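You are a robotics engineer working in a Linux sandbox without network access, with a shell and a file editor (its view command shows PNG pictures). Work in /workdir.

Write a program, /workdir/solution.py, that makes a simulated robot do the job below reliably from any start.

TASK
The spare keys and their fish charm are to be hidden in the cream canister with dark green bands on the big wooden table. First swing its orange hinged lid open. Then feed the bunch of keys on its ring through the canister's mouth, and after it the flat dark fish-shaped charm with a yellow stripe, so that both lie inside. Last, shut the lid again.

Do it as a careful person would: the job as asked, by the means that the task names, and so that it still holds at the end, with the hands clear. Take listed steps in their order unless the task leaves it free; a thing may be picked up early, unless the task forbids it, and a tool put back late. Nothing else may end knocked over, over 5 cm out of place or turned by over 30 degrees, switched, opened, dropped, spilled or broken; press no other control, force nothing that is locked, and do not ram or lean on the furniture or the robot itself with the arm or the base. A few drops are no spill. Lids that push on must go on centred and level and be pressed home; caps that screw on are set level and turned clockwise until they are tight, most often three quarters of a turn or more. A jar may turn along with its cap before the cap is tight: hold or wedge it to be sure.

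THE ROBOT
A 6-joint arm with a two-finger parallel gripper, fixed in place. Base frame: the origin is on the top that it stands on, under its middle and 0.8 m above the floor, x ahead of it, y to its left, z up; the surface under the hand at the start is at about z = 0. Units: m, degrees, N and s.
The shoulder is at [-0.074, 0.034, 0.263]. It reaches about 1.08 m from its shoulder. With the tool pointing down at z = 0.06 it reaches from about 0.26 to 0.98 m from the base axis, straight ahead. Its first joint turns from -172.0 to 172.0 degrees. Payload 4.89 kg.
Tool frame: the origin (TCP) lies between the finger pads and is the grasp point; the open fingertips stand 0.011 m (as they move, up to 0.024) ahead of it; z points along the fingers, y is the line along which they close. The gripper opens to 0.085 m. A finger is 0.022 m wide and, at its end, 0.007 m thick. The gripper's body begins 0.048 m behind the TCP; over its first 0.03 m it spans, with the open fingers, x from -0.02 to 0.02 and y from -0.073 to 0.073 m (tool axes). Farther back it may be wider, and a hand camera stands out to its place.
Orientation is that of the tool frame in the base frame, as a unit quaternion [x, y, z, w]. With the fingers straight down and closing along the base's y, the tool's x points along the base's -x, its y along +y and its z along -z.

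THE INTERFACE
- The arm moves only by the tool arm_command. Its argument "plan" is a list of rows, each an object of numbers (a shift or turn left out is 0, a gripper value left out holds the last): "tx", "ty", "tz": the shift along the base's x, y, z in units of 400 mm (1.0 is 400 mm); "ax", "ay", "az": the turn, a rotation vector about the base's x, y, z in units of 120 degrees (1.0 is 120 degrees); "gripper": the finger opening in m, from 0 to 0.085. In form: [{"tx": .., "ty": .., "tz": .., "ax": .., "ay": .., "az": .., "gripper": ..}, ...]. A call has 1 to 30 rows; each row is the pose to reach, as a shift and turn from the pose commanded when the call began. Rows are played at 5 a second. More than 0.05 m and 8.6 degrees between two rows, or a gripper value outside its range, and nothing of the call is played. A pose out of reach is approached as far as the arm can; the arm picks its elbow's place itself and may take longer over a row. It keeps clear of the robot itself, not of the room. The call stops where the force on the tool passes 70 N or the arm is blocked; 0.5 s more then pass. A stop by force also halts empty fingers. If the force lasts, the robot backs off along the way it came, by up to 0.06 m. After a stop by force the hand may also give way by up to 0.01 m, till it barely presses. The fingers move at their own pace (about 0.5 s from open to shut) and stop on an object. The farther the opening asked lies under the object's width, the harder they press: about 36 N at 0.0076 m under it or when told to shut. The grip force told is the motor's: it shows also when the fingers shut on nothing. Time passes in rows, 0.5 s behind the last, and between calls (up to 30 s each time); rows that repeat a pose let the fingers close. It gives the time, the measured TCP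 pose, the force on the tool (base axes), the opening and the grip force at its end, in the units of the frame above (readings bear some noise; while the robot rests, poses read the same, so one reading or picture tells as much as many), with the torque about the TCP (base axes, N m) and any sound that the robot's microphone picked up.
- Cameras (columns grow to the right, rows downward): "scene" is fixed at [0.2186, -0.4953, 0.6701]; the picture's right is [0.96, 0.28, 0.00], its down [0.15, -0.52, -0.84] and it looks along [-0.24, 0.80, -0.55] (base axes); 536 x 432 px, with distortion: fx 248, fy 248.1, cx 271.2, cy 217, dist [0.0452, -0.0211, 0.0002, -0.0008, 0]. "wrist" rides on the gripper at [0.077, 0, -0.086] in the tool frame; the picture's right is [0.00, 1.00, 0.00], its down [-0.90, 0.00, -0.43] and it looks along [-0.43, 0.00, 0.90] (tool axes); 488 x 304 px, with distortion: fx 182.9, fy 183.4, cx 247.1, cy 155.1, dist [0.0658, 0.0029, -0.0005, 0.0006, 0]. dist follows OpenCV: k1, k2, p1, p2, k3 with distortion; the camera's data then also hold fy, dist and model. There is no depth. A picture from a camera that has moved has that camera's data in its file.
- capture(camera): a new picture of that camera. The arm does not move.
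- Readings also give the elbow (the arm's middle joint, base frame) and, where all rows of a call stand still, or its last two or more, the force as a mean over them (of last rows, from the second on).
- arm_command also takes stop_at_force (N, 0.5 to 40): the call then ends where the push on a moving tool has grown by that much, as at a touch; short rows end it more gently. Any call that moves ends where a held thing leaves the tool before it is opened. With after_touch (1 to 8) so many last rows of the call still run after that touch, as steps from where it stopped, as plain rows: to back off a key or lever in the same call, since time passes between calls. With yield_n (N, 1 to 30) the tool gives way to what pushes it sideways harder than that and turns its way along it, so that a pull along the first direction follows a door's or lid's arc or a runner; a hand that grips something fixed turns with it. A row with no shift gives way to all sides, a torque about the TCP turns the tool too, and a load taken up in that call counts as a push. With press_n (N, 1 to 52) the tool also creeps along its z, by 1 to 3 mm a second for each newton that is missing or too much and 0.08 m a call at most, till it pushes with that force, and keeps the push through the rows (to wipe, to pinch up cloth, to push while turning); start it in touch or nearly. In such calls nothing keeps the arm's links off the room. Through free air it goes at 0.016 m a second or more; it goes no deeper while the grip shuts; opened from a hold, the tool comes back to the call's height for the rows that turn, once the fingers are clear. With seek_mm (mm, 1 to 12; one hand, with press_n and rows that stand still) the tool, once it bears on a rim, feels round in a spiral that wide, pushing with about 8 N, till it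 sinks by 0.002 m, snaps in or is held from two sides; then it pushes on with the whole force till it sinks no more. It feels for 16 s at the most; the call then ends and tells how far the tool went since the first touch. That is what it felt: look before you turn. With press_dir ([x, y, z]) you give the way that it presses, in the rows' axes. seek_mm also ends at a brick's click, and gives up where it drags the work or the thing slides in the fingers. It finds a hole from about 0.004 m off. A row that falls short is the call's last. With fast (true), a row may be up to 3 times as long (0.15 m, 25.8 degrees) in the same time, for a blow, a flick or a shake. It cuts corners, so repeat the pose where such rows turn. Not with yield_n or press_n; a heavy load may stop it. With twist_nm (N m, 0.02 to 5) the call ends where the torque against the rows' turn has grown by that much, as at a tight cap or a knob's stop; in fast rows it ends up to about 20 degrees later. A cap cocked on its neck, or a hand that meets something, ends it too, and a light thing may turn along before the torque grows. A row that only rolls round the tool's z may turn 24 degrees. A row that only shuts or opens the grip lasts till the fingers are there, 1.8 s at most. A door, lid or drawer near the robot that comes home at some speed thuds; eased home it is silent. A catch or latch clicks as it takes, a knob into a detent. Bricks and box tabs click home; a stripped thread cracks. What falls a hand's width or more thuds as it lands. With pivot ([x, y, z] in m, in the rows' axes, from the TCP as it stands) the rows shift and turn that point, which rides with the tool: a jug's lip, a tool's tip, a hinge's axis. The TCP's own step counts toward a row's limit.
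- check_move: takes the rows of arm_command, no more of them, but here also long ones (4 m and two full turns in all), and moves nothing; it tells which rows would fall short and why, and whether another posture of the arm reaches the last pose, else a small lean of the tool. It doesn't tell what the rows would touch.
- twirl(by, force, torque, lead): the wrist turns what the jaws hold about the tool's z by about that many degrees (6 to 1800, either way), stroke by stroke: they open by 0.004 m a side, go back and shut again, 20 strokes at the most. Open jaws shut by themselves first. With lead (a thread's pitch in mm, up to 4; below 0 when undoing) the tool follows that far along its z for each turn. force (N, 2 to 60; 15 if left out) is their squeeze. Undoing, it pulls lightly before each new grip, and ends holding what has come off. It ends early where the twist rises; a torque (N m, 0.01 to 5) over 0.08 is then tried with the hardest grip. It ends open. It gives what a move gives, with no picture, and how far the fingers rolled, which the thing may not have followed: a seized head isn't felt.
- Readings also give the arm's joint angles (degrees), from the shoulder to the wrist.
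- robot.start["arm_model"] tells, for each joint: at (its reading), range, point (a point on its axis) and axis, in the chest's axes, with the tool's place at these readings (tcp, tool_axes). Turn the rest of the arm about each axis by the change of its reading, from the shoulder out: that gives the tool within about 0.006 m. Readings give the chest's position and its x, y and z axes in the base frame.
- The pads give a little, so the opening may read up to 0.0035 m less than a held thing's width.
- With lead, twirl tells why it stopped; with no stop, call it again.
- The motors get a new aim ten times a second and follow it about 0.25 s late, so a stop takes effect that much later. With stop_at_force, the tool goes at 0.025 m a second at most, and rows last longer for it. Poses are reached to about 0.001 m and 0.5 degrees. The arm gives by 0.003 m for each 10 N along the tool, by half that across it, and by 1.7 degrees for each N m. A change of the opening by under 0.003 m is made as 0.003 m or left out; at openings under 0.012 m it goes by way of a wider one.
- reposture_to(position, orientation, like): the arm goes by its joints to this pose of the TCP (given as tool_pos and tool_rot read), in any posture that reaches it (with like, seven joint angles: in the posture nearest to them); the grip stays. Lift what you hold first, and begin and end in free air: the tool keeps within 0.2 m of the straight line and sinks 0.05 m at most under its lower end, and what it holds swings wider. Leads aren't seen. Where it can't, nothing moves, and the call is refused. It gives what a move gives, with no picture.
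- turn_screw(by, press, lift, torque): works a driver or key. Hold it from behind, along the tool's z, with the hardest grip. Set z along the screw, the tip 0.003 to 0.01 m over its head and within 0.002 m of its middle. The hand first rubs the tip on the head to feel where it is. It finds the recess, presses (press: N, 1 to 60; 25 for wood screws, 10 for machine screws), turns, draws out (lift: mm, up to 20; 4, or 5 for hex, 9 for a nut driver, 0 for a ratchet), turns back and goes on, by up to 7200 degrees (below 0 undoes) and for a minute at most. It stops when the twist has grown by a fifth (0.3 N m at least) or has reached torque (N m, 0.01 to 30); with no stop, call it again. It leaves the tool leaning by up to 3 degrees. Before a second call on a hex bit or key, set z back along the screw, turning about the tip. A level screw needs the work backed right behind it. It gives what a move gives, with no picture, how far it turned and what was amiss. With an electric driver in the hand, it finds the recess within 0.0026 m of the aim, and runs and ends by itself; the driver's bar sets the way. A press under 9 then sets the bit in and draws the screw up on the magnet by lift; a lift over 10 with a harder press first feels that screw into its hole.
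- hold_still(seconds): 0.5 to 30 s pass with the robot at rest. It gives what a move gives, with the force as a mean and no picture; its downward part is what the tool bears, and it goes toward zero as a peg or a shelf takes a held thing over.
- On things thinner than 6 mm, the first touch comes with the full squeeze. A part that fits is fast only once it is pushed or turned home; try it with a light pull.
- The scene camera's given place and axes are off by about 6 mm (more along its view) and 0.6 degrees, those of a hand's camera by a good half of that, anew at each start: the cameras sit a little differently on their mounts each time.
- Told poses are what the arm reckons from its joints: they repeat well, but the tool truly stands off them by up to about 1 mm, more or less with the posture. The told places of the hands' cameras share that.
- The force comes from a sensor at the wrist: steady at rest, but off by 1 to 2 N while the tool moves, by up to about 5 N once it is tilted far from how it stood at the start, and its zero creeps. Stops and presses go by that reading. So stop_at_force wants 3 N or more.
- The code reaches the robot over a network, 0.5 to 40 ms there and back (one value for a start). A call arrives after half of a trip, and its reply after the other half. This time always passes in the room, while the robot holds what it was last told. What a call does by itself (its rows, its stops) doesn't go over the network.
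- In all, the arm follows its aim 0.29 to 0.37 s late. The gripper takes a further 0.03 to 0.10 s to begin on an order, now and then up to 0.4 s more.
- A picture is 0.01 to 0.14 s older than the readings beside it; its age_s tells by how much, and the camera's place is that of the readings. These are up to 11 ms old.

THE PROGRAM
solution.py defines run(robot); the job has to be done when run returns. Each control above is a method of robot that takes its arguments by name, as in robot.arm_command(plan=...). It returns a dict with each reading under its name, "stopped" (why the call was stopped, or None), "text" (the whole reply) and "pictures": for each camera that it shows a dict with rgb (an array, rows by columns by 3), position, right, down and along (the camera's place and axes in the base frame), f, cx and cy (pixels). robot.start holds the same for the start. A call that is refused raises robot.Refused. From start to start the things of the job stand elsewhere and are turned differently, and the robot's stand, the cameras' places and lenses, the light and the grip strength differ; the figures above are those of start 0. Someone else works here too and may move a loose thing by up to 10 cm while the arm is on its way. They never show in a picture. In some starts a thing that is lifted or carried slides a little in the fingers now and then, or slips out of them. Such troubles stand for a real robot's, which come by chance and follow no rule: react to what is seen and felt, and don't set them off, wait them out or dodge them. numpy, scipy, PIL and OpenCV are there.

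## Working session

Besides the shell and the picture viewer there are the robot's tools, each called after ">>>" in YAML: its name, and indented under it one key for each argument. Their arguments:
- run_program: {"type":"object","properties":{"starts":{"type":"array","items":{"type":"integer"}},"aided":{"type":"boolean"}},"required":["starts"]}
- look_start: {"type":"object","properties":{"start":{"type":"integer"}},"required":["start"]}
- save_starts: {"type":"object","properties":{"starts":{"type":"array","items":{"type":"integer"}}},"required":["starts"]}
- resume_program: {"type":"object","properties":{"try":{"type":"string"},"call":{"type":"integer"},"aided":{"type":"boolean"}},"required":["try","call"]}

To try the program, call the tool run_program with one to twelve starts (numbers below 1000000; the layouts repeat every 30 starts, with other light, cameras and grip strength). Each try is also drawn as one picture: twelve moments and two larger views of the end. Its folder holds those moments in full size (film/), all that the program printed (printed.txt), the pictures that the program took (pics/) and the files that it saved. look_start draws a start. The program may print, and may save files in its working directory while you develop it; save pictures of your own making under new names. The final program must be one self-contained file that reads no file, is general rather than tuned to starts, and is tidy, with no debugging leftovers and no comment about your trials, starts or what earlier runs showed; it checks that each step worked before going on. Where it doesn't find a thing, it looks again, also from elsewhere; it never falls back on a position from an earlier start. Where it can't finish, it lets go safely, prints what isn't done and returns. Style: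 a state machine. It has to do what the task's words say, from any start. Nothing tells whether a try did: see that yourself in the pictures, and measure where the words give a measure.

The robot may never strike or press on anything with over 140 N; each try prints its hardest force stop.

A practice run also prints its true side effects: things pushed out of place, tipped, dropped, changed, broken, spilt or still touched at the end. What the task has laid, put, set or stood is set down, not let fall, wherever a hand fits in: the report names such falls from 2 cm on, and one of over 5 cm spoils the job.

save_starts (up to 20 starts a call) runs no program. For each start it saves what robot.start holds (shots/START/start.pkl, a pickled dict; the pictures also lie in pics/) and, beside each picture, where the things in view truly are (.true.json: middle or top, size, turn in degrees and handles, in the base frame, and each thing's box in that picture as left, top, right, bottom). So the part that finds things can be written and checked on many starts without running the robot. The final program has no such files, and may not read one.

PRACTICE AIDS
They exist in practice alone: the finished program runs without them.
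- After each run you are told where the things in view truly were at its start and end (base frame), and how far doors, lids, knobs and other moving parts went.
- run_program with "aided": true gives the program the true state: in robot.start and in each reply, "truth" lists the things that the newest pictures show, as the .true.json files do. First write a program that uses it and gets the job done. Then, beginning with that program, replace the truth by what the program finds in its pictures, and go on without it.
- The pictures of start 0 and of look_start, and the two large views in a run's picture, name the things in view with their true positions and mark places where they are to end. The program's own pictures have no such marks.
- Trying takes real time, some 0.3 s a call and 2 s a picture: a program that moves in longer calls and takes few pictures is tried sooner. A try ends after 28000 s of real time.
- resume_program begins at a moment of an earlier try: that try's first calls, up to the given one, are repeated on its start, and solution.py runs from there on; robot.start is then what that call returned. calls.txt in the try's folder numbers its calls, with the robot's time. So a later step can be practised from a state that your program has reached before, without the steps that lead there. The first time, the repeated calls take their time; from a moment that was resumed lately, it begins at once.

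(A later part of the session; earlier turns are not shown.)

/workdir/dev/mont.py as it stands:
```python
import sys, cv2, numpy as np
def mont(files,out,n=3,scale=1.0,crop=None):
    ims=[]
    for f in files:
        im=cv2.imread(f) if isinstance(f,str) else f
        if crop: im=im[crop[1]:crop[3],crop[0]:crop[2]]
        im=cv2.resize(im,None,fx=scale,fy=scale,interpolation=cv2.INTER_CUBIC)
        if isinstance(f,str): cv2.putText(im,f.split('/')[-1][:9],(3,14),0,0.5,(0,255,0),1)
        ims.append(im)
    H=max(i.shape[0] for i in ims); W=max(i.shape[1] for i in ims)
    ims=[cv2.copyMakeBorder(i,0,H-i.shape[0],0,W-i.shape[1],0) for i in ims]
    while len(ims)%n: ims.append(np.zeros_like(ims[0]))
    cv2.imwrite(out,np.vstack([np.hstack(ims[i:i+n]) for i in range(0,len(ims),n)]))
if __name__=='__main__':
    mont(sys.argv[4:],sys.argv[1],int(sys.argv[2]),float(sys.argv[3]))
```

```bash
cd /workdir; cat src/00_head.py src/50_sight.py src/60_arm.py; cat src/20_kin.py
```

```text
"""Hide the keys and their fish charm in the tea canister.

A state machine (class Job) finds the canister, swings its lid open, feeds the keys and then the
fish through the mouth and shuts the lid. Things are found by laying models of their shapes over
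the pictures; every motion is checked against a model of the arm and the canister before it is made.
Lengths are in metres and angles in radians, in the robot's base frame, unless said otherwise.
"""
import itertools
from collections import Counter
from contextlib import contextmanager, suppress
from dataclasses import dataclass, replace
from enum import Enum, auto
from functools import lru_cache

import cv2
import numpy as np
from scipy.spatial.transform import Rotation

DEG = np.pi / 180
UP = np.array([0.0, 0.0, 1.0])


class Setback(Exception):
    """A step did not work; the state machine decides how to go on."""


# ------------------------------------------------------------------------------------ geometry

def unit(v):
    return v / np.linalg.norm(v, axis=-1, keepdims=True)


def heading(angle):
    """Level unit vectors at these angles from the x axis."""
    return np.stack([np.cos(angle), np.sin(angle), np.zeros_like(angle)], -1)


def turn(axis, angle):
    """The matrix of a rotation."""
    return Rotation.from_rotvec(unit(np.asarray(axis, float)) * angle).as_matrix()


def wrap(angle):
    return (angle + np.pi) % (2 * np.pi) - np.pi


def frame(position, rotation=np.eye(3)):
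    """A pose as a 4 x 4 matrix."""
    pose = np.eye(4)
    pose[:3, :3], pose[:3, 3] = rotation, position
    return pose


def shifted(pose, shift):
    return frame(pose[:3, 3] + shift, pose[:3, :3])


def apply(poses, points):
    """Points (n, 3) given in one frame or a stack of frames, in the frames' parent."""
    return points @ np.swapaxes(poses[..., :3, :3], -1, -2) + poses[..., None, :3, 3]


def pointing_down(yaw, tilt=0.0, lean=0.0):
    """Tool axes with x along `yaw`, then tilted about the tool's y and leant about its x."""
    level = np.column_stack([heading(yaw), heading(yaw - np.pi / 2), -UP])
    return level @ turn([0, 1, 0], tilt) @ turn([1, 0, 0], lean)


def slant(poses):
    """The angle between the tool's z and straight down."""
    return np.arccos(np.clip(-poses[..., 2, 2], -1, 1))


def line(start, end, step, spin=8 * DEG):
    """Poses on the straight way from `start` (left out) to `end`."""
    shift = end[:3, 3] - start[:3, 3]
    twist = Rotation.from_matrix(end[:3, :3] @ start[:3, :3].T).as_rotvec()
    count = int(max(1, np.ceil(np.linalg.norm(shift) / step), np.ceil(np.linalg.norm(twist) / spin)))
    return np.array([frame(start[:3, 3] + part * shift,
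                           Rotation.from_rotvec(part * twist).as_matrix() @ start[:3, :3])
                     for part in np.arange(1, count + 1) / count])


def circle(radius, z=0.0, count=48):
    return radius * heading(np.arange(count) * 2 * np.pi / count) + z * UP


def box_distance(*spans):
    """Signed distance to a box, given (coordinate, low, high) for each of its axes."""
    out = [np.maximum(low - value, value - high) for value, low, high in spans]
    return np.sqrt(sum(np.maximum(o, 0) ** 2 for o in out)) + np.minimum(np.maximum.reduce(out), 0)


# ----------------------------------------------------------------- seeing the keys and the fish

PATTERN_RADIUS = 0.042


def tints(rgb):
    """How grey, dark, blue and yellow each pixel is; the table's wood is none of these."""
    red, green, blue = np.moveaxis(rgb + 4, -1, 0)
    return np.dstack([ramp(blue / red, 0.55, 0.8), 0.7 * ramp(np.maximum(red, blue), 125, 85),
                      1.5 * ramp(blue / red, 1.05, 1.4) * ramp(green / red, 0.85, 1.0),
                      1.5 * ramp(green / red, 0.8, 0.88) * ramp(blue / green, 0.62, 0.48)]).astype(np.float32)


@lru_cache(maxsize=None)
def face_tints(shape, face):
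    """The tints of a face on bare wood, at two pixels a millimetre."""
    half = round(2000 * PATTERN_RADIUS)
    rgb = np.full((2 * half + 1, 2 * half + 1, 3), WOOD, np.float32)
    for colour, corners in shape.faces[face]:
        cv2.fillPoly(rgb, [np.int32(16 * (2 * corners + half))], colour, shift=4)
    return tints(rgb)


def pattern(shape, face, yaw, spacing):
    """The tints of a turned face on a level grid of this spacing."""
    fine = cv2.GaussianBlur(face_tints(shape, face), (0, 0), 1200 * spacing)
    grid = level_grid(np.zeros(3), PATTERN_RADIUS, spacing, -yaw)[..., :2]
    return cv2.remap(fine, np.float32(2000 * (grid + PATTERN_RADIUS)), None, cv2.INTER_LINEAR)


def sample_table(picture, can, grid):
    """The colours on a level grid, and where neither the fingers nor the canister hide it."""
    rgb, shown = picture.sample(grid)
    corner, spacing = grid[0, 0], grid[0, 1, 0] - grid[0, 0, 0]
    for points in (can.foot + np.concatenate([circle(BODY_RADIUS, z, 16) for z in (0, RIM_HEIGHT)]),
                   apply(can.lid_frame(), LID_POINTS)):
        points = points[points[:, 2] < picture.eye[2] - 0.005]
        if len(points):
            rays = points - picture.eye
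            beyond = picture.eye + rays * (corner[2] - picture.eye[2]) / rays[:, 2:]
            hidden = np.zeros(shown.shape, np.uint8)
            cv2.fillConvexPoly(hidden, cv2.convexHull(np.int32((beyond - corner)[:, :2] / spacing)), 1)
            shown &= hidden == 0
    return rgb, shown


def top_view(picture, can, middle, radius, spacing):
    """The tints on a level grid round `middle`; blank where it is hidden."""
    grid = level_grid(middle, radius, spacing)
    rgb, shown = sample_table(picture, can, grid)
    return grid, cv2.GaussianBlur(tints(rgb) * shown[..., None], (0, 0), 0.5)


def best_match(shape, view, faces, yaws, spacing):
    """(likeness, thing) for the place, face and turn that match a top view best."""
    grid, seen = view
    best = (0.0, None)
    for face, yaw in itertools.product(faces, yaws):
        wanted = pattern(shape, face, yaw, spacing)
        wanted -= wanted.mean((0, 1))
        size = len(wanted)
        inner = slice(size // 2, -(size // 2))
        mean, square = [cv2.blur(image, (size, size))[inner, inner] for image in (seen, seen ** 2)]
        spread = np.sqrt(np.maximum(square - mean ** 2, 0).sum(-1) + 0.01) * size
        likeness = cv2.matchTemplate(seen, wanted, cv2.TM_CCORR) / (spread * np.linalg.norm(wanted))
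        _, top, _, (column, row) = cv2.minMaxLoc(likeness)
        if top > best[0]:
            x, y, _ = grid[row + size // 2, column + size // 2]
            best = top, Lying(shape, x, y, yaw, face)
    return best


def find(shape, picture, can, around, radius, faces, least):
    """The thing, if the picture shows it on the table near `around` with at least this likeness."""
    level = (shape.height - 0.002) * UP
    view = top_view(picture, can, around * [1, 1, 0] + level, radius + PATTERN_RADIUS, 0.003)
    likeness, thing = best_match(shape, view, faces, np.arange(0, 360, 15) * DEG, 0.003)
    for spacing, step in ((0.0015, 4), (0.0006, 1)):
        if likeness < 0.6 * least:
            return None
        view = top_view(picture, can, [thing.x, thing.y, 0] + level, PATTERN_RADIUS + 4 * spacing, spacing)
        likeness, thing = best_match(shape, view, [thing.face], thing.yaw + np.arange(-3, 4) * step * DEG, spacing)
    if likeness < least:
        return None
    marked = mark_shift(thing, picture, np.eye(4), 0.015) is not None
    return thing if marked or likeness > 0.78 else None


def mark_shift(thing, picture, motion, radius):
    """How far the thing's coloured mark lies from where it would be after `motion`; None if it does not show."""
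    wanted = pattern(thing.shape, thing.face, thing.yaw, 0.001)[..., thing.shape.mark]
    if not wanted.any():
        return None
    expected = np.average(level_grid(thing.pose[:3, 3], PATTERN_RADIUS, 0.001).reshape(-1, 3), 0, wanted.ravel())
    grid = level_grid(expected, radius, 0.001)
    rgb, shown = picture.sample(apply(motion, grid))
    seen = tints(rgb)[..., thing.shape.mark] * shown
    if seen.sum() < 0.15 * wanted.sum():
        return None
    return np.average(grid.reshape(-1, 3), 0, seen.ravel() ** 2) - expected


def canister_floor(picture, can):
    """The colours on the canister's floor, in its own frame, and where the floor shows."""
    grid = level_grid(can.foot + (FLOOR_HEIGHT + 0.004) * UP, 0.045, 0.0015, can.yaw)
    rgb, shown = picture.sample(grid)
    return rgb, shown & (np.linalg.norm(grid - can.foot, axis=-1) < 0.04)


def has_arrived(shape, floor, earlier_floor):
    """Whether the floor shows the thing's mark, or at least details that it did not show before."""
    def details(rgb, shown):
        level = np.log(rgb[..., 1] + 10)
        return (cv2.GaussianBlur(level, (0, 0), 1) - cv2.GaussianBlur(level, (0, 0), 3)) * shown

    rgb, shown = floor
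    brightened = rgb * 150 / np.percentile(rgb, 90)
    mark = (tints(brightened)[..., shape.mark] * shown).sum()
    now = details(*floor)
    before = np.zeros_like(now) if earlier_floor is None else details(*earlier_floor)
    change = np.sqrt(cv2.matchTemplate(np.pad(before, 3), now, cv2.TM_SQDIFF).min() / shown.sum())
    return mark > 50 or change > 0.085


def bare_table(picture, can, radius):
    """Spots round the canister where the picture shows nothing but wood within `radius`."""
    grid = level_grid(can.foot, 0.42, 0.003)
    rgb, shown = picture.sample(grid)
    red, green, blue = np.moveaxis(rgb + 1, -1, 0)
    wood = shown & (green / red > 0.62) & (green / red < 0.92) & (blue / green > 0.45) & (blue / green < 0.8)
    if not wood.any():
        return []
    level = np.log(green)
    wood &= green > 0.7 * np.median(green[wood])
    wood &= np.abs(cv2.GaussianBlur(level, (0, 0), 1.0) - cv2.GaussianBlur(level, (0, 0), 4)) < 0.08
    wood &= np.linalg.norm(grid - picture.eye, axis=-1) < 0.45
    room = cv2.distanceTransform(np.pad(wood, 1).astype(np.uint8), cv2.DIST_L2, 3)[1:-1, 1:-1] * 0.003
    return grid[::7, ::7][room[::7, ::7] > radius]


class TableMap:
    """Where the table round the canister is bare wood. The pictures vote, those from right above a spot most."""
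    RADIUS, SPACING = 0.52, 0.004

    def __init__(self, pictures, can, vacated):
        self.grid = level_grid(can.foot, self.RADIUS, self.SPACING)
        votes = np.zeros(self.grid.shape[:2])
        for picture in pictures:
            rgb, shown = sample_table(picture, can, self.grid)
            red, green, blue = np.moveaxis(rgb + 1, -1, 0)
            level = np.log(green)
            wood = ((green / red > 0.62) & (green / red < 0.92) & (blue / green > 0.42) & (blue / green < 0.8)
                    & (np.abs(cv2.GaussianBlur(level, (0, 0), 0.8) - cv2.GaussianBlur(level, (0, 0), 3)) < 0.11))
            steepness = picture.eye[2] / np.linalg.norm(self.grid - picture.eye, axis=-1)
            votes += np.where(wood, 1, -0.7) * (shown & (steepness > 0.5)) * steepness ** 2
        bare = votes > 0
        for middle, radius in ((can.foot, BODY_RADIUS + 0.03), (vacated, PATTERN_RADIUS + 0.008)):
            bare |= np.linalg.norm((self.grid - middle)[..., :2], axis=-1) < radius
        self.distances = cv2.distanceTransform(np.pad(bare[1:-1, 1:-1], 1).astype(np.uint8), cv2.DIST_L2, 3)

    def room(self, points):
        """How far the bare table reaches round the spots under these points."""
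        cells = np.clip(np.round((points - self.grid[0, 0]) / self.SPACING), 0, len(self.grid) - 1).astype(int)
        return self.distances[cells[..., 1], cells[..., 0]] * self.SPACING


# ------------------------------------------------------------------------------------- the arm

SHIFT_UNIT, TURN_UNIT, ROWS_PER_CALL = 0.4, 120 * DEG, 20
TOUCH_FORCE, WARY_FORCE = 4.0, 7.0
HELD_BACK = 0.0035          # a miss of this size, with no force on the tool, means that a link touches something


class Arm:
    """The robot's controls in terms of tool poses."""

    def __init__(self, robot):
        self.robot = robot
        self.note(robot.start)
        self.aim = self.pose

    def note(self, reply):
        self.pose = frame(reply["tool_pos"], Rotation.from_quat(reply["tool_rot"]).as_matrix())
        self.opening = reply["opening"]
        return reply

    def row(self, pose):
        shift = (pose[:3, 3] - self.aim[:3, 3]) / SHIFT_UNIT
        twist = Rotation.from_matrix(pose[:3, :3] @ self.aim[:3, :3].T).as_rotvec() / TURN_UNIT
        return dict(zip(("tx", "ty", "tz", "ax", "ay", "az"), map(float, (*shift, *twist))))

    def command(self, poses, fingers, **options):
        """One call through the poses; tells why it was stopped, if it was."""
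        try:
            reply = self.robot.arm_command(plan=[{**self.row(pose), **fingers} for pose in poses], **options)
        except self.robot.Refused as refusal:
            raise Setback(f"a move was refused: {refusal}") from None
        self.note(reply)
        self.aim = self.pose if reply["stopped"] else poses[-1]
        return reply["stopped"]

    def follow(self, poses, opening=None, touch=None):
        """Go through the poses. With `touch` (N), stop at a touch and tell whether there was one."""
        fingers = {} if opening is None else {"gripper": float(opening)}
        options = {} if touch is None else {"stop_at_force": touch}
        for part in np.array_split(poses, -(-len(poses) // ROWS_PER_CALL)):
            way_back = [*part[-2::-1], self.aim]
            stopped = self.command(part, fingers, **options)
            if stopped and touch:
                return True
            if stopped:
                raise Setback(f"a move was stopped: {stopped}")
            if np.linalg.norm(self.pose[:3, 3] - self.aim[:3, 3]) > HELD_BACK:
                self.command(way_back, {})
                self.aim = self.pose
                raise Setback("something holds the arm back")
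        return False

    def go(self, goal, step=0.02, **options):
        return self.follow(line(self.aim, goal, step), **options)

    def retrace(self, poses):
        """Go back a little along poses that the tool has been following."""
        here = np.abs(poses - self.pose).max((1, 2)).argmin()
        for pose in poses[max(here - 2, 0):max(here, 1)][::-1]:
            self.go(pose)

    def rise(self, height):
        self.go(shifted(self.aim, height * UP))

    def set_fingers(self, opening):
        self.command([self.aim] * 2, {"gripper": float(opening)})

    def photograph(self):
        reply = self.robot.capture(camera="wrist")
        return Picture(reply["pictures"]["wrist"], self.pose, self.opening)


# -------------------------------------------------------------------------- the arm's postures

SWING, REACH, HEIGHT, PITCH, LEAN, ROLL = range(6)


class Linkage:
    """Kinematics of the arm, elbow up.

    A posture is (first joint, reach and height of the wrist in the arm's plane, outward pitch and
    sideways lean of the tool, last joint). Straight lines between postures stay within reach.
    """

    def __init__(self, start):
        model = start["arm_model"]
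        chest = np.array(start["chest position"])
        hub, shoulder, _, elbow, wrist, knee, _ = np.array(model["point"]) + chest
        side, tool_z = np.array(model["axis"][1]), np.array(model["tool_axes"][2])
        to_tcp = np.array(model["tcp"]) + chest - knee

        def in_plane(v):
            return np.linalg.norm(v - (v @ side) * side)

        self.hub = hub
        self.upper_arm, self.forearm = in_plane(elbow - shoulder), in_plane(wrist - elbow)
        self.upper_side, self.fore_side, self.tool_side = [(p - hub) @ side for p in (shoulder, elbow, knee)]
        self.tool_length = to_tcp @ tool_z
        self.wrist_length = np.linalg.norm(to_tcp - self.tool_length * tool_z)
        self.swing_limit, self.roll_limit = [(model["range"][j][1] - 4) * DEG for j in (0, 6)]

    def _axes(self, postures):
        out, side = heading(postures[..., SWING]), heading(postures[..., SWING] + np.pi / 2)
        pitch, lean = postures[..., PITCH, None], postures[..., LEAN, None]
        link = out * np.cos(pitch) + UP * np.sin(pitch)
        tool_z = (out * np.sin(pitch) - UP * np.cos(pitch)) * np.cos(lean) + side * np.sin(lean)
        wrist = self.hub + postures[..., REACH, None] * out + postures[..., HEIGHT, None] * UP
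        return out, side, link, tool_z, wrist

    def poses(self, postures):
        _, side, link, tool_z, wrist = self._axes(postures)
        roll = postures[..., ROLL, None]
        tool_x = -link * np.cos(roll) - np.cross(tool_z, link) * np.sin(roll)
        tcp = wrist + self.tool_side * side + self.wrist_length * link + self.tool_length * tool_z
        poses = np.zeros(postures.shape[:-1] + (4, 4))
        poses[..., :3, :] = np.stack([tool_x, np.cross(tool_z, tool_x), tool_z, tcp], -1)
        poses[..., 3, 3] = 1
        return poses

    def postures(self, poses):
        tool_x, tool_z = poses[..., :3, 0], poses[..., :3, 2]
        neck = poses[..., :3, 3] - self.tool_length * tool_z - self.hub
        radius = np.maximum(np.hypot(neck[..., 0], neck[..., 1]), self.tool_side)
        swing = np.arctan2(neck[..., 1], neck[..., 0]) - np.arcsin(self.tool_side / radius)
        out, side = heading(swing), heading(swing + np.pi / 2)
        link = unit(np.cross(tool_z, side))
        wrist = neck - self.wrist_length * link
        return np.stack([swing, (wrist * out).sum(-1), wrist[..., 2],
                         np.arctan2(link[..., 2], (link * out).sum(-1)),
                         np.arcsin(np.clip((tool_z * side).sum(-1), -1, 1)),
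                         np.arctan2((np.cross(tool_x, link) * tool_z).sum(-1), -(tool_x * link).sum(-1))], -1)

    def allows(self, postures, spare=0.006):
        """Which postures lie within the arm's reach and its joints' ranges."""
        span = np.hypot(postures[..., REACH], postures[..., HEIGHT])
        return ((span < self.upper_arm + self.forearm - spare) & (postures[..., REACH] > 0.135 + spare)
                & (np.abs(postures[..., SWING]) < self.swing_limit)
                & (np.abs(postures[..., ROLL]) < self.roll_limit - 6 * spare)
                & (np.abs(postures[..., LEAN]) < 65 * DEG)
                & (postures[..., PITCH] > -60 * DEG) & (postures[..., PITCH] < 80 * DEG))

    def balls(self, postures):
        """Middles (..., n, 3) and radii (n) of balls that cover the arm from its elbow to the flange."""
        out, side, link, tool_z, wrist = self._axes(postures)
        span = np.hypot(postures[..., REACH], postures[..., HEIGHT])
        bend = (self.upper_arm ** 2 + span ** 2 - self.forearm ** 2) / (2 * self.upper_arm * span)
        rise = np.arctan2(postures[..., HEIGHT], postures[..., REACH]) + np.arccos(np.clip(bend, -1, 1))
        elbow = self.hub + self.upper_arm * (out * np.cos(rise[..., None]) + UP * np.sin(rise[..., None]))
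        knee = wrist + self.tool_side * side
        neck = knee + self.wrist_length * link
        rods = [(elbow + self.fore_side * side, elbow + self.upper_side * side, 4, 0.07),
                (elbow + self.fore_side * side, wrist + self.fore_side * side, 12, 0.064),
                (wrist - 0.015 * side, knee, 6, 0.056),
                (knee - 0.02 * link, neck, 5, 0.054),
                (neck - 0.02 * tool_z, neck + 0.06 * tool_z, 4, 0.046)]
        middles = np.concatenate([np.linspace(a, b, count, axis=-2) for a, b, count, _ in rods], -2)
        return middles, np.concatenate([np.full(count, radius) for _, _, count, radius in rods])
```

```bash
cd /workdir; cat dev/exp_map3.py; cat dev/sim5.py; cat dev/log.py; cat dev/inside.py; ls runs | tail -8
```

```text
import sys; sys.path.insert(0,'/workdir/dev')
from exp_map2 import *
def true_room(P,f):
    u=heading(f[2]+np.pi/2); v=heading(f[2]+np.pi); o=np.array([f[0],f[1],0]); U=(P-o)@u; V=(P-o)@v
    d=lambda a,b,r: np.hypot(U-a,V-b)-r
    things=np.minimum.reduce([d(-0.205,-0.34,.018),d(-0.205,-0.298,.018),d(-0.245,-0.32,.035),d(-0.222,-0.163,.012),d(-0.222,-0.125,.012),d(-0.28,-0.14,.035),d(-0.26,0.03,.07),d(-0.2,0.175,.03),d(-0.23,-0.513,.04),d(-0.23,-0.6,.04),U+0.28])
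    return 0.132-U, d(-0.078,-0.36,0.013), things
def prepare():
    if os.path.exists('/tmp/cases.pkl'): return pickle.load(open('/tmp/cases.pkl','rb'))
    got=first_runs(); out=[]
    for s in range(30):
        R,can,T,pics=case(got[s]); d,c,k,f=layout(s); sp=0.004; grid=level_grid(can.foot,0.48,sp); views=[]
        for p in pics:
            rgb,shown=p.sample(grid); views.append((rgb,shown&hidden_by(p,can,grid,sp),(p.eye[2]/np.linalg.norm(grid-p.eye,axis=-1)).astype(np.float32),p.eye[2]))
        out.append((s,can,[np.array(T[n]['centre'])*[1,1,0] for n in ('bunch of keys','fish magnet')],grid,views,f,k))
    pickle.dump(out,open('/tmp/cases.pkl','wb')); return out
def mask(views,thr,s1,s2,neg,pw,qmin):
    votes=0
    for rgb,shown,q,z in views:
        red,green,blue=np.moveaxis(rgb+1,-1,0)
        wood=(green/red>0.62)&(green/red<0.92)&(blue/green>0.42)&(blue/green<0.8)
        level=np.log(green); wood&=np.abs(cv2.GaussianBlur(level,(0,0),s1)-cv2.GaussianBlur(level,(0,0),s2))<thr
        votes=votes+np.where(wood,1,-neg)*(q>qmin)*shown*q**pw
    return votes
if __name__=='__main__':
    C=prepare()
    for par in [(0.1,0.8,3,1.2,4,0.5),(0.12,0.8,3,1.2,4,0.5),(0.14,0.8,3,1.2,4,0.5),(0.1,0.8,3,1,2,0.5),(0.1,0.8,3,0.7,2,0.5),(0.12,1.0,5,1,2,0.5),(0.15,1.0,5,1,2,0.5),(0.12,0.8,3,1,2,0.5),(0.1,0.8,3,1,0,0.5),(0.08,0.8,3,0.6,2,0.5),(0.1,1.2,4,1,2,0.5),(0.1,0.8,3,1,2,0.35)]:
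        cork=[];false=[];unk=[];loss=[]
        for s,can,th,grid,views,f,k in C:
            v=mask(views,*par); e,c,t=true_room(grid,f); tr=np.minimum.reduce([e,c,t])
            ex=np.linalg.norm(grid-can.foot,axis=-1)<0.075
            for x in th: ex|=np.linalg.norm(grid-x,axis=-1)<0.047
            near=(np.linalg.norm(grid-th[0],axis=-1)<0.2)&~ex
            if np.linalg.norm(grid[c<0].mean(0)-th[0])<0.2: cork.append(((v<=0)&(c<0.015)).sum())
            false.append(((v<0)&near&(tr>0.03)).sum()); unk.append(((v==0)&near&(tr>0.03)).sum())
            room=cv2.distanceTransform(np.pad((v>0)|ex,1).astype(np.uint8),cv2.DIST_L2,3)[1:-1,1:-1]*0.004
            n2=(np.linalg.norm(grid-th[0],axis=-1)<0.12)&(tr>0); loss.append(np.mean(np.minimum(tr,0.11)[n2]-np.minimum(room,0.11)[n2]))
        print(par,'cork',sorted(cork)[:6],'false',np.sort(false)[[7,15,22,26,29]],'unknown',np.sort(unk)[[15,22,26,29]],'loss %.4f'%np.mean(loss))
# things scattered widely: is there always a way?
import sys,time; sys.path[:0]=['/workdir/dev','/tmp']
from t import *
from layouts import layout
from sim_moved import moved
from multiprocessing import Pool
def one(s):
    rng=np.random.default_rng(s+int(sys.argv[2])); d,c,k,f=layout(s); P=Planner(d); cnt=Counter()
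    cans=[Canister(*c)]+moved(s,c,k,f,2,rng)
    for i in range(int(sys.argv[1])):
        can=replace(cans[i%3],angle=WIDE_OPEN); shape,base=(KEYS,k) if i%4 else (FISH,f)
        r=rng.uniform(0.05,0.2); a=rng.uniform(0,7); T=Lying(shape,base[0]+r*np.cos(a),base[1]+r*np.sin(a),rng.uniform(0,7))
        if np.hypot(T.x-can.x,T.y-can.y)<0.1 or np.hypot(T.x,T.y)<0.22: continue
        top=can.foot+RIM_HEIGHT*UP; pts=np.concatenate([top+circle(0.055,count=8),apply(can.lid_frame(),LID_POINTS[::12])])
        pose=P.view(top,0.24,can,P.lookout(np.arctan2(can.y,can.x)),pts,rng.uniform(-2,2)); home=pose; out=[]
        def travel(name,goal,op,held=None):
            nonlocal pose
            try: P.route(pose,goal,can,op,held)
            except Setback: out.append('ROUTE '+name)
            pose=goal
        cnt['n']+=1
        try:
            sp=T.pose[:3,3]
            travel('lost',P.view(sp*[1,1,0],0.32,can,pose,sp+circle(0.12,count=8)),0.0)
            if rng.random()<0.5: pose=home
            g=P.best_grasp(T,can,Counter())
            v=P.view(sp,0.22,can,pose,sp+circle(0.05,count=8),P.linkage.postures(g.pose)[ROLL] if g else None)
            vis=in_sight(v,apply(T.pose,T.shape.outline),can)
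            if vis<0.9: out.append('VIS')
            travel('view',v,0.0)
            if g is None:
                g2=P.best_grasp(T,replace(can,angle=0.0),Counter()); out.append('SHUTFIRST' if g2 else 'NOGRASP')
            else:
                travel('hover',shifted(g.pose,HOVER*UP),g.grip.opening)
                h=Held(T,g.pose,g.grip.width); w=P.feeding(can,h.points,h.width+RELEASE)
                if w is None: out.append('NOFEED')
                else: travel('over',w[0],h.width,h.points)
        except Setback as e: out.append(str(e))
        for o in out: cnt[o]+=1
        if [o for o in out if o!='SHUTFIRST']: print(s,i,shape.name[:5],'at %.3f %.3f yaw %.0f'%(T.x,T.y,T.yaw/DEG),'moved %.2f'%r,'hub %.2f can %.2f'%(np.linalg.norm(T.pose[:2,3]-P.linkage.hub[:2]),np.hypot(T.x-can.x,T.y-can.y)),out,flush=True)
    return cnt
if __name__=='__main__': print(sum(Pool(2).map(one,range(30),1),Counter()))


# ================= DEV: logging
import pickle, time as _time
np.set_printoptions(precision=4, suppress=True, linewidth=200)
_out = open("log.txt", "w", buffering=1)
_print = print
def print(*a):
    _print(*a, file=_out)
    if not str(a[0]).startswith(("  ", "==")): _print(*a)
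_LOG = {"pics": [], "state": None, "truth": {}, "n": 0}
def _truth_of(reply):
    T = {}
    for t in reply.get("truth") or []:
        T.setdefault(t["name"], t)
    return T
_photo = Arm.photograph
def _photograph(self):
    reply = self.robot.capture(camera="wrist"); _LOG["n"] += 1
    p = Picture(reply["pictures"]["wrist"], self.pose, self.opening)
    p.truth = _truth_of(reply); _LOG["truth"].update(p.truth)
    _LOG["pics"].append(dict(n=_LOG["n"], shot={k: (np.array(v) if k == "rgb" else v) for k, v in p.shot.items()}, target=_LOG.get("target"), held=_LOG.get("held"), can=_LOG["job"].can and tuple(map(float, (_LOG["job"].can.x, _LOG["job"].can.y, _LOG["job"].can.yaw, _LOG["job"].can.angle))), mount=_LOG["job"].mount_error, state=_LOG["state"], tool=self.pose, opening=self.opening, truth=reply.get("truth"), known=dict(_LOG["truth"])))
    with open("log.pkl", "ab") as f: pickle.dump(_LOG["pics"].pop(), f)
    print("   pic", _LOG["n"], "eye", p.eye, " ".join("%s %s %s/%s" % (k[-4:], t["centre"], t.get("yaw", t.get("now")), t.get("tilt")) for k, t in sorted(p.truth.items()) if k in ("tea canister", "tea canister lid", "bunch of keys", "fish magnet")))
    return p
Arm.photograph = _photograph
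_cmd = Arm.command
_note = Arm.note
def _note2(self, reply):
    _LOG["reply"] = reply; return _note(self, reply)
Arm.note = _note2
def _command(self, rows, fingers, **options):
    before = self.aim
    _cmd(self, rows, fingers, **options); reply = _LOG["reply"]; _LOG["n"] += 1
    aim = rows[-1][:3, 3]
    snd = [l for l in reply["text"].split("\n") if "sound" in l or "heard" in l]
    print("   %3d t%.1f rows %d" % (_LOG["n"], reply["t"], len(rows)), options or "", "p", self.pose[:3, 3], "err", np.round(1000 * (self.pose[:3, 3] - aim), 1), "F", reply["contact_force"], "op", reply["opening"], (reply["stopped"] or "")[:50], snd or "")
    if not reply["stopped"] and np.linalg.norm(self.pose[:3, 3] - aim) > 0.004: print("   SHORT", reply["text"][:330].replace("\n", " "), reply["joint angles"])
    for k, t in _truth_of(reply).items():
        if k in ("tea canister", "bunch of keys", "fish magnet"):
            old = _LOG.setdefault("live", {}).get(k); _LOG["live"][k] = t
            if old and t["foot_top_z"][0] < 0.002 and old["foot_top_z"][0] < 0.002 and np.linalg.norm(np.subtract(t["centre"], old["centre"])) > 0.004:
                print("MOVED call", _LOG["n"], "t %.0f" % reply["t"], _LOG["state"], k, old["centre"][:2], old["yaw"], "->", t["centre"][:2], t["yaw"], "tool", before[:3, 3].round(2), self.pose[:3, 3].round(2))
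    return reply["stopped"]
Arm.command = _command
def _wrap(name):
    f = getattr(Job, name)
    def g(self):
        _LOG["job"] = self; _LOG["state"] = name; _LOG["target"] = self.target.name if self.target else None; _LOG["held"] = self.held.thing.shape.name if self.held else None
        print("==", name, self.target.name if self.target else "", self.can and "can %.4f %.4f yaw %.1f lid %.1f" % (self.can.x, self.can.y, self.can.yaw / DEG, self.can.angle / DEG), "cpu %.1f" % _time.process_time())
        return f(self)
    setattr(Job, name, g)
for _s in State:
    if hasattr(Job, _s.name.lower()): _wrap(_s.name.lower())
_init = Job.__init__
def _init2(self, robot):
    _init(self, robot)
    for p in self.start_pictures: p.truth = _truth_of(robot.start)
    _LOG["truth"].update(_truth_of(robot.start))
Job.__init__ = _init2

def _spy(name, show):
    f = globals()[name]
    def g(*a, **k):
        r = f(*a, **k); print("     ", name, show(r)); return r
    globals()[name] = g
_c = lambda c: c and "%.4f %.4f yaw %.1f lid %.1f" % (c.x, c.y, c.yaw / DEG, c.angle / DEG)
for _n in ("spot_canister", "follow_canister", "survey_canister"): _spy(_n, _c)
_spy("measure_shut_canister", lambda r: r and (_c(r[0]), r[1] * 1000))
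_spy("find", lambda t: t and "%s %.4f %.4f yaw %.1f face %d" % (t.shape.name, t.x, t.y, t.yaw / DEG, t.face))
_spy("mark_shift", lambda r: None if r is None else np.round(1000 * r, 1))
_pinch = Job.pinch
def _pinch2(self, thing, grasp):
    print("      grasp", grasp.grip.x, grasp.grip.y, round(grasp.grip.yaw / DEG), "tilt", round(grasp.tilt / DEG), "cost %.2f" % grasp.cost); _pinch(self, thing, grasp)
Job.pinch = _pinch2
# montage for unaided runs: the last picture straight through the mouth, and the last picture of all
import sys,glob,json,cv2,numpy as np
sys.path.insert(0,'/workdir/dev')
from mont import mont
ims=[]
def crop(f,P,size=0.075):
    j=json.load(open(f[:-3]+'json')); im=cv2.imread(f); A=np.array([j['right'],j['down'],j['along']]); q=A@(P-np.array(j['position']))
    c=np.array([j['cx']+j['f']*q[0]/q[2],j['cy']+j['f']*q[1]/q[2]]); r=j['f']*size/q[2]; s=200/(2*r)
    return cv2.warpAffine(im,np.float32([[s,0,100-s*c[0]],[0,s,100-s*c[1]]]),(200,200),flags=cv2.INTER_CUBIC)
for run in [r for a in sys.argv[1:] for r in sorted(glob.glob(f'/workdir/runs/{a}*'))]:
    F=sorted(glob.glob(run+'/pics/*wrist.png')); J=[json.load(open(f[:-3]+'json')) for f in F]
    def aim(j,z):
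        e=np.array(j['position']); return np.array([e[0],e[1],z])
    top=aim(J[-1],0.135); pick=None
    for f,j in list(zip(F,J))[::-1]:
        e=np.array(j['position'])
        if abs(e[2]-0.30)<0.008 and np.linalg.norm(e[:2]-top[:2])<0.06: pick=f; break
    a=crop(pick,aim(json.load(open(pick[:-3]+'json')),0.01),0.06) if pick else np.zeros((200,200,3),np.uint8)
    a=np.uint8(np.clip(a*(170/max(np.percentile(a[60:140,60:140],85),1)),0,255))
    cv2.putText(a,run.split('start')[1]+' '+(pick or '')[-13:-10],(3,14),0,0.5,(0,0,255),2); ims+=[a,crop(F[-1],top,0.1)]
mont(ims,'/workdir/pics/inside.png',8)
036_start328
036_start329
036_start330
036_start331
036_start332
036_start333
036_start334
036_start335
```

```bash
cd /workdir; cat dev/exp_path.py; cat dev/layouts.py; cat dev/exp_map2.py | head -40; cat src/10_models.py
```

```text
import sys; sys.path[:0]=['/workdir/dev','/tmp']
from t import *
from layouts import layout
np.set_printoptions(precision=3,suppress=True,linewidth=200)
s=int(sys.argv[1]); d,c,k,f=layout(s); P=Planner(d); u=heading(f[2]+np.pi/2); o=np.array([f[0],f[1],0])
K=Lying(KEYS,*k); can=Canister(*c,WIDE_OPEN)
g=P.best_grasp(K,can,Counter()); h=Held(K,g.pose,g.grip.width); over,_=P.feeding(can,h.points,h.width+RELEASE)
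r=P.route(shifted(g.pose,HOVER*UP),over,can,h.width,h.points,0.025); T=P.linkage.poses(r); pts=apply(T,h.points).mean(1)
for a,b,p in list(zip(T,pts,r))[::3]: print(a[:3,3],b,'edge %.3f'%(0.132-(b-o)@u),'roll %.0f slant %.0f'%(p[ROLL]/DEG,slant(a)/DEG))
import pickle, json, numpy as np
def layout(s):
    d=pickle.load(open(f'/workdir/shots/{s}/start.pkl','rb')); T={}
    for c in ('scene','wrist'):
        for t in json.load(open(f'/workdir/shots/{s}/pics/000_{c}.true.json'))['things']: T[t['name']]=t
    if 'fish magnet' not in T: T['fish magnet']={'centre':[0.05,0.993,0.003],'yaw':-90}
    l=T['tea canister lid']; ax=np.array(l['axis']); u=np.array([-ax[1],ax[0]])
    if 'tea canister' in T: c=T['tea canister']['centre']; yaw=np.radians(T['tea canister']['yaw']-90)
    else: c=l['centre']; yaw=np.arctan2(u[1],u[0])
    k=T['bunch of keys']; f=T['fish magnet']
    return d,(c[0],c[1],yaw),(*k['centre'][:2],np.radians(k['yaw'])),(*f['centre'][:2],np.radians(f['yaw']))
import sys; sys.path.insert(0,'/workdir/dev')
from exp_map import *
def table_room(pics, can, things, thr=0.1):
    sp=0.004; grid=level_grid(can.foot,0.48,sp); votes=np.zeros(grid.shape[:2]); mos=np.zeros(grid.shape); best=votes+0.5
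    for p in pics:
        rgb,shown=p.sample(grid); shown&=hidden_by(p,can,grid,sp)
        red,green,blue=np.moveaxis(rgb+1,-1,0)
        wood=(green/red>0.62)&(green/red<0.92)&(blue/green>0.45)&(blue/green<0.8)
        level=np.log(green); wood&=np.abs(cv2.GaussianBlur(level,(0,0),0.8)-cv2.GaussianBlur(level,(0,0),3))<thr
        q=p.eye[2]/np.linalg.norm(grid-p.eye,axis=-1)*shown
        votes+=np.where(wood,1,-1.2)*(q>0.5)*q**4
        take=q>best; best[take]=q[take]; mos[take]=rgb[take]
    bare=votes>0
    for at,r in [(can.foot,0.075)]+[(x,0.047) for x in things]: bare|=np.linalg.norm(grid-at*[1,1,0],axis=-1)<r
    room=cv2.distanceTransform(np.pad(bare,1).astype(np.uint8),cv2.DIST_L2,3)[1:-1,1:-1]*sp
    return grid,room,mos
def case(run):
    R=records(run); k=[i for i,r in enumerate(R) if r['held']=='bunch of keys']
    R=R[:k[0]]; can=Canister(*R[-1]['can']); T=R[-1]['known']
    last=max([i for i,r in enumerate(R) if r['held']] or [-1])
    pics=[pic(r,R[-1]['mount']) for r in R[last+1:]]
    return R,can,T,pics
if __name__=='__main__':
    got=first_runs(); ims=[]
    for s in map(int,sys.argv[1:]):
        run=got[s]; R,can,T,pics=case(run)
        grid,room,mos=table_room(pics,can,[np.array(T[n]['centre']) for n in ('bunch of keys','fish magnet')])
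        im=bgr(mos); cv2.putText(im,run,(3,14),0,0.5,(0,255,255),1)
        h=cv2.applyColorMap(np.uint8(np.clip(room/0.13,0,1)*255),cv2.COLORMAP_VIRIDIS); h[room==0]=0
        ims+= [im, h]
    mont(ims,'/workdir/pics/map.png',6)
# -------------------------------------------------------------------------------- the canister

BODY_RADIUS, MOUTH_RADIUS, RIM_HEIGHT, FLOOR_HEIGHT = 0.050, 0.047, 0.130, 0.004
HINGE_BACK, HINGE_HEIGHT = 0.054, 0.131
LID_RADIUS, LID_THICKNESS = 0.0515, 0.006
LID_TOP = HINGE_HEIGHT + LID_THICKNESS
TAB_END, TAB_WIDTH = 0.118, 0.020           # the tab's end is measured from the hinge
WIDE_OPEN, OPEN_ENOUGH = 105 * DEG, 97 * DEG


@dataclass(frozen=True)
class Canister:
    x: float
    y: float
    yaw: float = 0.0        # from the middle towards the shut lid's tab
    angle: float = 0.0      # how far the lid is open

    @property
    def foot(self):
        return np.array([self.x, self.y, 0.0])

    @property
    def height(self):
        return LID_TOP + TAB_END * np.sin(self.angle)

    def lid_frame(self, angle=None):
        """At the hinge, with x along the lid to its tab and z out of the lid's top."""
        angle = self.angle if angle is None else angle
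        return frame(self.foot - HINGE_BACK * heading(self.yaw) + HINGE_HEIGHT * UP,
                     turn(UP, self.yaw) @ turn([0, -1, 0], angle))

    def body_distance(self, points):
        radius = np.hypot(points[..., 0] - self.x, points[..., 1] - self.y)
        return box_distance((radius, MOUTH_RADIUS, BODY_RADIUS), (points[..., 2], -1, RIM_HEIGHT))

    def lid_distance(self, points, angle=None):
        angle = self.angle if angle is None else angle
        shut = self.lid_frame(0.0)
        ahead, across, high = np.moveaxis((points - shut[:3, 3]) @ shut[:3, :3], -1, 0)
        along = ahead * np.cos(angle) + high * np.sin(angle)
        above = (high * np.cos(angle) - ahead * np.sin(angle), 0, LID_THICKNESS)
        disc = box_distance((np.hypot(along - HINGE_BACK, across), -1, LID_RADIUS), above)
        tab = box_distance((along, HINGE_BACK, TAB_END), (across, -TAB_WIDTH / 2, TAB_WIDTH / 2), above)
        return np.minimum(disc, tab)

    def distance(self, points):
        return np.minimum(self.body_distance(points), self.lid_distance(points))


# ------------------------------------------------------------------------------------ the hand

WIDE, FINGER_HALF_WIDTH, FINGER_END = 0.085, 0.011, 0.007
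CAMERA_AT = np.array([0.077, 0.0, -0.086])


def tip_length(opening):
    """How far the fingertips stand ahead of the TCP."""
    return np.interp(opening, [0, 0.02, 0.035, 0.045, 0.055, 0.07, WIDE],
                     [0.0243, 0.0241, 0.0231, 0.022, 0.0203, 0.0163, 0.011])


def tip_corners(opening):
    """The outer corners of the two fingertips, in the tool frame."""
    outer = opening / 2 + FINGER_END
    return np.array([(x, y, tip_length(opening))
                     for x in (-FINGER_HALF_WIDTH, FINGER_HALF_WIDTH) for y in (-outer, outer)])


def section(z, x0, x1, y0, y1):
    """The corners of a rectangle across the tool's z."""
    return np.array([(x0, y0, z), (x1, y0, z), (x1, y1, z), (x0, y1, z)])


def finger_sections(opening):
    """Cross-sections of each finger and its links in the tool frame, from the tip backwards."""
    tip, gap = tip_length(opening), opening / 2
    knuckle, joint = 0.064 + gap / 4.5, -0.0635 - 0.28 * opening
    finger = np.array([section(tip, -0.011, 0.011, gap, gap + FINGER_END),
                       section(tip - 0.010, -0.011, 0.011, gap, gap + 0.012),
                       section(tip - 0.038, -0.012, 0.012, gap, gap + 0.016),
                       section(tip - 0.043, -0.014, 0.014, gap - 0.002, min(gap + 0.034, knuckle)),
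                       section(tip - 0.060, -0.020, 0.020, gap - 0.008, min(gap + 0.046, knuckle)),
                       section(joint + 0.007, -0.020, 0.020, 0.0, knuckle),
                       section(joint - 0.008, -0.016, 0.016, 0.0, knuckle - 0.003),
                       section(-0.097, -0.016, 0.016, 0.0, 0.040)])
    return [finger, finger * [1, -1, 1]]


def skin(sections, spacing=0.008):
    """Points on the surface that joins these cross-sections."""
    points = []
    for near, far in zip(sections[:-1], sections[1:]):
        for part in np.linspace(0, 1, 2 + int(np.abs(far - near).max() / spacing)):
            ring = near + part * (far - near)
            for a, b in zip(ring, np.roll(ring, -1, 0)):
                points.append(np.linspace(a, b, 1 + int(np.linalg.norm(b - a) / spacing), endpoint=False))
    return np.concatenate(points)


HAND_BODY = np.concatenate(     # the gripper's body, the box on its back and the camera
    [circle(0.039, z, 20) for z in np.arange(-0.080, -0.19, -0.012)]
    + [skin([section(z, -0.057, -0.038, -0.020, 0.020) for z in (-0.082, -0.130)], 0.012),
       skin([section(z, 0.040, 0.102, -0.017, 0.017) for z in (-0.080, -0.128)], 0.012)])


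@lru_cache(maxsize=None)
def hand_points(opening):
    return np.concatenate([skin(finger) for finger in finger_sections(opening)] + [HAND_BODY])
```

```bash
cd /workdir; ls runs | awk -F'start' '{print $2, $0}' | awk '{ if ($1%30==26) print }'; for r in runs/*start206 runs/*start326 runs/*start116 runs/*start26 runs/*start56 runs/*start86; do echo == $r; cat $r/printed.txt | head -8; done
```

```text
56 023_start56
56 024_start56
86 025_start86
56 030_start56
116 031_start116
56 031_start56
206 032_start206
326 036_start326
== runs/032_start206
LIFT_LID: the canister is not where it was
FEED: the bunch of keys slipped out of the fingers
FIND_THING: the bunch of keys cannot be found
FIND_THING: the bunch of keys cannot be found
FIND_THING: the bunch of keys cannot be found
FIND_THING: the bunch of keys cannot be found
FIND_THING: the bunch of keys cannot be found
FIND_THING: the bunch of keys cannot be found
== runs/036_start326
FEED: the bunch of keys slipped out of the fingers
FIND_THING: the bunch of keys cannot be found
FIND_THING: the bunch of keys cannot be found
FIND_THING: the bunch of keys cannot be found
FIND_THING: the bunch of keys cannot be found
FIND_THING: the bunch of keys cannot be found
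FIND_THING: the bunch of keys cannot be found
FIND_THING: the bunch of keys cannot be found
== runs/031_start116
== runs/*start26
== runs/023_start56
FEED: the keys slipped out of the fingers
MOVED call 39 t 86 find_thing tea canister [0.037, 0.711] 168.0 -> [0.032, 0.708] 170.0 tool [0.05 0.61 0.3 ] [0.02 0.64 0.26]
FIND_THING: a move was stopped: stopped in row 13: the force on the tool passed its limit at 71 N (the readings are from after the stop); the commanded pose is now the measured one
MOVED call 42 t 95 pick tea canister [0.032, 0.707] 169.0 -> [0.03, 0.68] 177.0 tool [0.01 0.65 0.22] [0.08 0.58 0.19]
MOVED call 43 t 98 pick tea canister [0.03, 0.68] 177.0 -> [0.025, 0.713] 175.0 tool [0.08 0.58 0.19] [0.11 0.54 0.12]
FEED: the keys slipped out of the fingers
FIND_THING: the canister is not where it was
MOVED call 67 t 146 pick bunch of keys [0.061, 0.602] 31.0 -> [0.09, 0.61] 9.0 tool [0.03 0.58 0.03] [0.03 0.58 0.03]
== runs/024_start56
t 74.3 op 0.0084 gf 37 rel [33.6 -0.2 21.6] 0
t 77.9 op 0.0084 gf 37 rel [33.7 -0.1 21.6] 0
t 81.5 op 0.0084 gf 37 rel [33.7 -0.1 21.6] 0
t 85.2 op 0.0084 gf 37 rel [33.7 -0.1 21.6] 0
t 88.8 op 0.0084 gf 36 rel [33.7 -0.1 21.6] 0
t 90.2 op 0.0084 gf 37 rel [33.9  0.1 21.6] 0
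t 91.6 op 0.0084 gf 36 rel [33.6 -0.2 21.6] 0
t 93.0 op 0.0084 gf 36 rel [33.1 -0.3 21.1] 0
== runs/030_start56
MOVED call 33 t 76 pick bunch of keys [0.045, 0.444] -54.0 -> [0.037, 0.438] -54.0 tool [0.08 0.44 0.07] [0.08 0.44 0.06]
MOVED call 34 t 78 pick bunch of keys [0.037, 0.438] -54.0 -> [-0.007, 0.402] -50.0 tool [0.08 0.44 0.06] [0.08 0.44 0.03]
PICK: the fingers missed the bunch of keys
FEED: the bunch of keys slipped out of the fingers
PICK: there is no free way to the next place
PICK: there is no free way to the next place
PICK: there is no free way to the next place
PICK: there is no free way to the next place
== runs/031_start56
== runs/025_start86
MOVED call 34 t 83 pick bunch of keys [0.045, 0.444] -54.0 -> [0.071, 0.515] -53.0 tool [0.07 0.4  0.12] [0.06 0.42 0.07]
PICK: the bunch of keys did not stay in placecat: 'runs/*start26/printed.txt': No such file or directory
```

```bash
cd /workdir; cat dev/exp_map.py | head -40; time python3 dev/exp_carry2.py
```

```text
import sys; sys.path.insert(0,'/workdir/dev')
from data import *
from layouts import layout
def hidden_by(picture, can, grid, spacing):
    shown=np.ones(grid.shape[:2],bool)
    for points in (can.foot + np.concatenate([circle(BODY_RADIUS+0.004, z, 16) for z in (0, RIM_HEIGHT)]), apply(can.lid_frame(), LID_POINTS+0.004*LID_NORMALS)):
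        points = points[points[:, 2] < picture.eye[2] - 0.005]
        if len(points):
            rays = points - picture.eye
            beyond = picture.eye + rays * (0 - picture.eye[2]) / rays[:, 2:]
            hidden = np.zeros(shown.shape, np.uint8)
            cv2.fillConvexPoly(hidden, cv2.convexHull(np.int32((beyond - grid[0, 0])[:, :2] / spacing)), 1)
            shown &= hidden == 0
    return shown
def first_runs():
    if os.path.exists('/tmp/got.pkl'): return pickle.load(open('/tmp/got.pkl','rb'))
    got={}
    for run in runs()[::-1]:
        if run[:3] in ('030','033'): continue
        s=int(run.split('start')[1])%30
        if s not in got and any(r['held']=='bunch of keys' for r in records(run)): got[s]=run
    pickle.dump(got,open('/tmp/got.pkl','wb'))
    return got
if __name__=='__main__':
    got=first_runs(); ims=[]
    for s in map(int,sys.argv[1:]):
        run=got[s]; R=records(run); k=[i for i,r in enumerate(R) if r['held']=='bunch of keys']
        R=R[:k[0]]; can=Canister(*R[-1]['can']); d,c,kk,f=layout(s)
        sp=0.003; grid=level_grid(can.foot,0.42,sp)
        best=np.full(grid.shape[:2],0.5); mos=np.zeros(grid.shape); W=np.zeros(grid.shape[:2],bool); U=W.copy()
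        for r in R:
            if r['can'] is None: continue
            p=pic(r,R[-1]['mount']); rgb,shown=p.sample(grid); shown&=hidden_by(p,Canister(*r['can']),grid,sp)
            red,green,blue=np.moveaxis(rgb+1,-1,0)
            wood=(green/red>0.62)&(green/red<0.92)&(blue/green>0.45)&(blue/green<0.8)
            level=np.log(green); wood&=np.abs(cv2.GaussianBlur(level,(0,0),1.0)-cv2.GaussianBlur(level,(0,0),4))<0.08
            q=p.eye[2]/np.linalg.norm(grid-p.eye,axis=-1)*shown
            take=q>best; best[take]=q[take]; mos[take]=rgb[take]; W[take]=wood[take]; U|=wood&(q>0.6)
        im=bgr(mos); cv2.putText(im,run,(3,14),0,0.5,(0,255,255),1)
        ims+= [im, np.uint8(np.dstack([W,U,U])*255)]
 0  | -1 z0.28  3 | -1 z0.28  3 | 14 z0.19  3 | 20 z0.19  3 | 36 z0.19  2 | 20 z0.19  3
 1  | -1 z0.17  2 |  0 z0.17  1 |  0 z0.17  1 |  0 z0.17  1 |  0 z0.17  1 |  0 z0.17  1
 2  | -1 z0.17  0 |  0 z0.18  0 |  0 z0.18  0 |  8 z0.18  0 |  4 z0.18  0 |  4 z0.18  0
 3  | -1 z0.17  4 |  0 z0.17  2 |  0 z0.17  1 |  0 z0.17  1 |  0 z0.17  1 |  0 z0.17  1
 4  | -1 z0.17  5 |  0 z0.17  3 |  0 z0.17  2 |  0 z0.17  1 |  0 z0.17  1 |  0 z0.17  2
 5  | -1 z0.17  3 |  0 z0.17  2 |  0 z0.17  2 |  0 z0.17  2 |  0 z0.17  2 |  0 z0.17  1
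 6  | -1 z0.17 34 |  0 z0.17 36 |  0 z0.17 36 |  0 z0.17 16 |  0 z0.17 16 |  0 z0.17 10
 7  | -1 z0.19 18 |  0 z0.18 17 |  8 z0.18  8 |  4 z0.18  5 |  6 z0.18  6 | 10 z0.18  8
 8  | -1 z0.18  1 |  0 z0.18  1 |  0 z0.18  1 |  0 z0.18  1 |  0 z0.18  1 |  0 z0.18  1
 9  | -1 z0.17  4 |  0 z0.17  4 |  0 z0.17  1 |  0 z0.17  1 |  0 z0.17  1 |  0 z0.17  1
10  | -1 z0.26  3 |  0 z0.18  1 |  0 z0.18  0 |  0 z0.18  0 |  0 z0.18  0 |  0 z0.18  0
11  | -1 z0.17  0 |  0 z0.17  0 |  0 z0.17  1 |  0 z0.17  0 |  0 z0.17  0 |  4 z0.17  0
12  | -1 z0.32 13 | -1 z0.32 13 | 48 z0.19  1 | 38 z0.24  7 | 54 z0.19  1 | 100 z0.24  2
13  | -1 z0.17  1 |  0 z0.18  1 |  0 z0.18  1 |  2 z0.18  1 |  2 z0.18  1 | 14 z0.18  1
14  | -1 z0.17  4 |  0 z0.17  1 |  0 z0.17  1 |  0 z0.17  1 |  0 z0.17  1 |  0 z0.17  1
15  | -1 z0.25  4 |  4 z0.17  7 |  2 z0.17  4 |  2 z0.17  4 |  4 z0.17  4 |  6 z0.17  4
16  | -1 z0.17  5 |  0 z0.17  4 |  0 z0.17  1 |  0 z0.17  1 |  0 z0.17  1 |  0 z0.17  2
17  | -1 z0.28  5 |  4 z0.22  2 | 14 z0.17  2 |  6 z0.17  2 | 24 z0.22  2 | 14 z0.22  2
18  | -1 z0.28  2 | 13 z0.17  1 |  4 z0.17  1 |  2 z0.17  0 |  2 z0.17  0 |  2 z0.17  0
19  | -1 z0.17  1 |  0 z0.17  2 |  0 z0.17  1 |  0 z0.17  1 |  0 z0.17  1 |  0 z0.17  1
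20  | -1 z0.22  2 |  4 z0.17  2 |  0 z0.17  2 |  0 z0.17  2 |  0 z0.17  2 |  0 z0.17  2
21  | -1 z0.22  9 |  0 z0.17  2 |  0 z0.17  2 |  0 z0.17  2 |  0 z0.17  2 |  0 z0.17  2
22  | -1 z0.18  6 |  0 z0.18  6 |  0 z0.18  2 |  0 z0.18  2 |  0 z0.18  2 |  0 z0.18  1
23  | -1 z0.18  1 |  0 z0.18  1 |  0 z0.19  1 |  0 z0.19  1 |  0 z0.19  1 |  0 z0.18  1
24  | -1 z0.17  4 |  0 z0.17  3 |  0 z0.17  1 |  0 z0.17  1 |  0 z0.17  1 |  0 z0.17  1
25  | -1 z0.28  5 |  4 z0.28  4 | 10 z0.17  2 | 21 z0.17  1 |  8 z0.17  2 | 16 z0.17  2
26  | -1 z0.28  9 |  4 z0.28  7 | 10 z0.28  5 | 10 z0.28  5 | 14 z0.28  5 | 12 z0.28  5
27  | -1 z0.17  1 |  0 z0.18  1 |  0 z0.18  0 |  0 z0.18  0 |  0 z0.18  0 |  2 z0.18  0
28  | -1 z0.25  4 |  0 z0.17  1 |  0 z0.17  3 |  0 z0.17  2 |  0 z0.17  2 |  4 z0.17  1
29  | -1 z0.17  5 |  0 z0.17  4 |  0 z0.17  3 |  0 z0.17  3 |  0 z0.17  3 |  0 z0.17  3
[[1.1443 1.0087 0.5718 0.4857 0.4438 0.4428]
 [0.0521 0.0443 0.029  0.0223 0.0209 0.0196]
 [0.0547 0.049  0.0279 0.0225 0.0201 0.0188]
 [0.0492 0.0891 0.1294 0.1357 0.1442 0.1742]]
real	0m53.104s
user	0m52.495s
sys	0m0.462s
```

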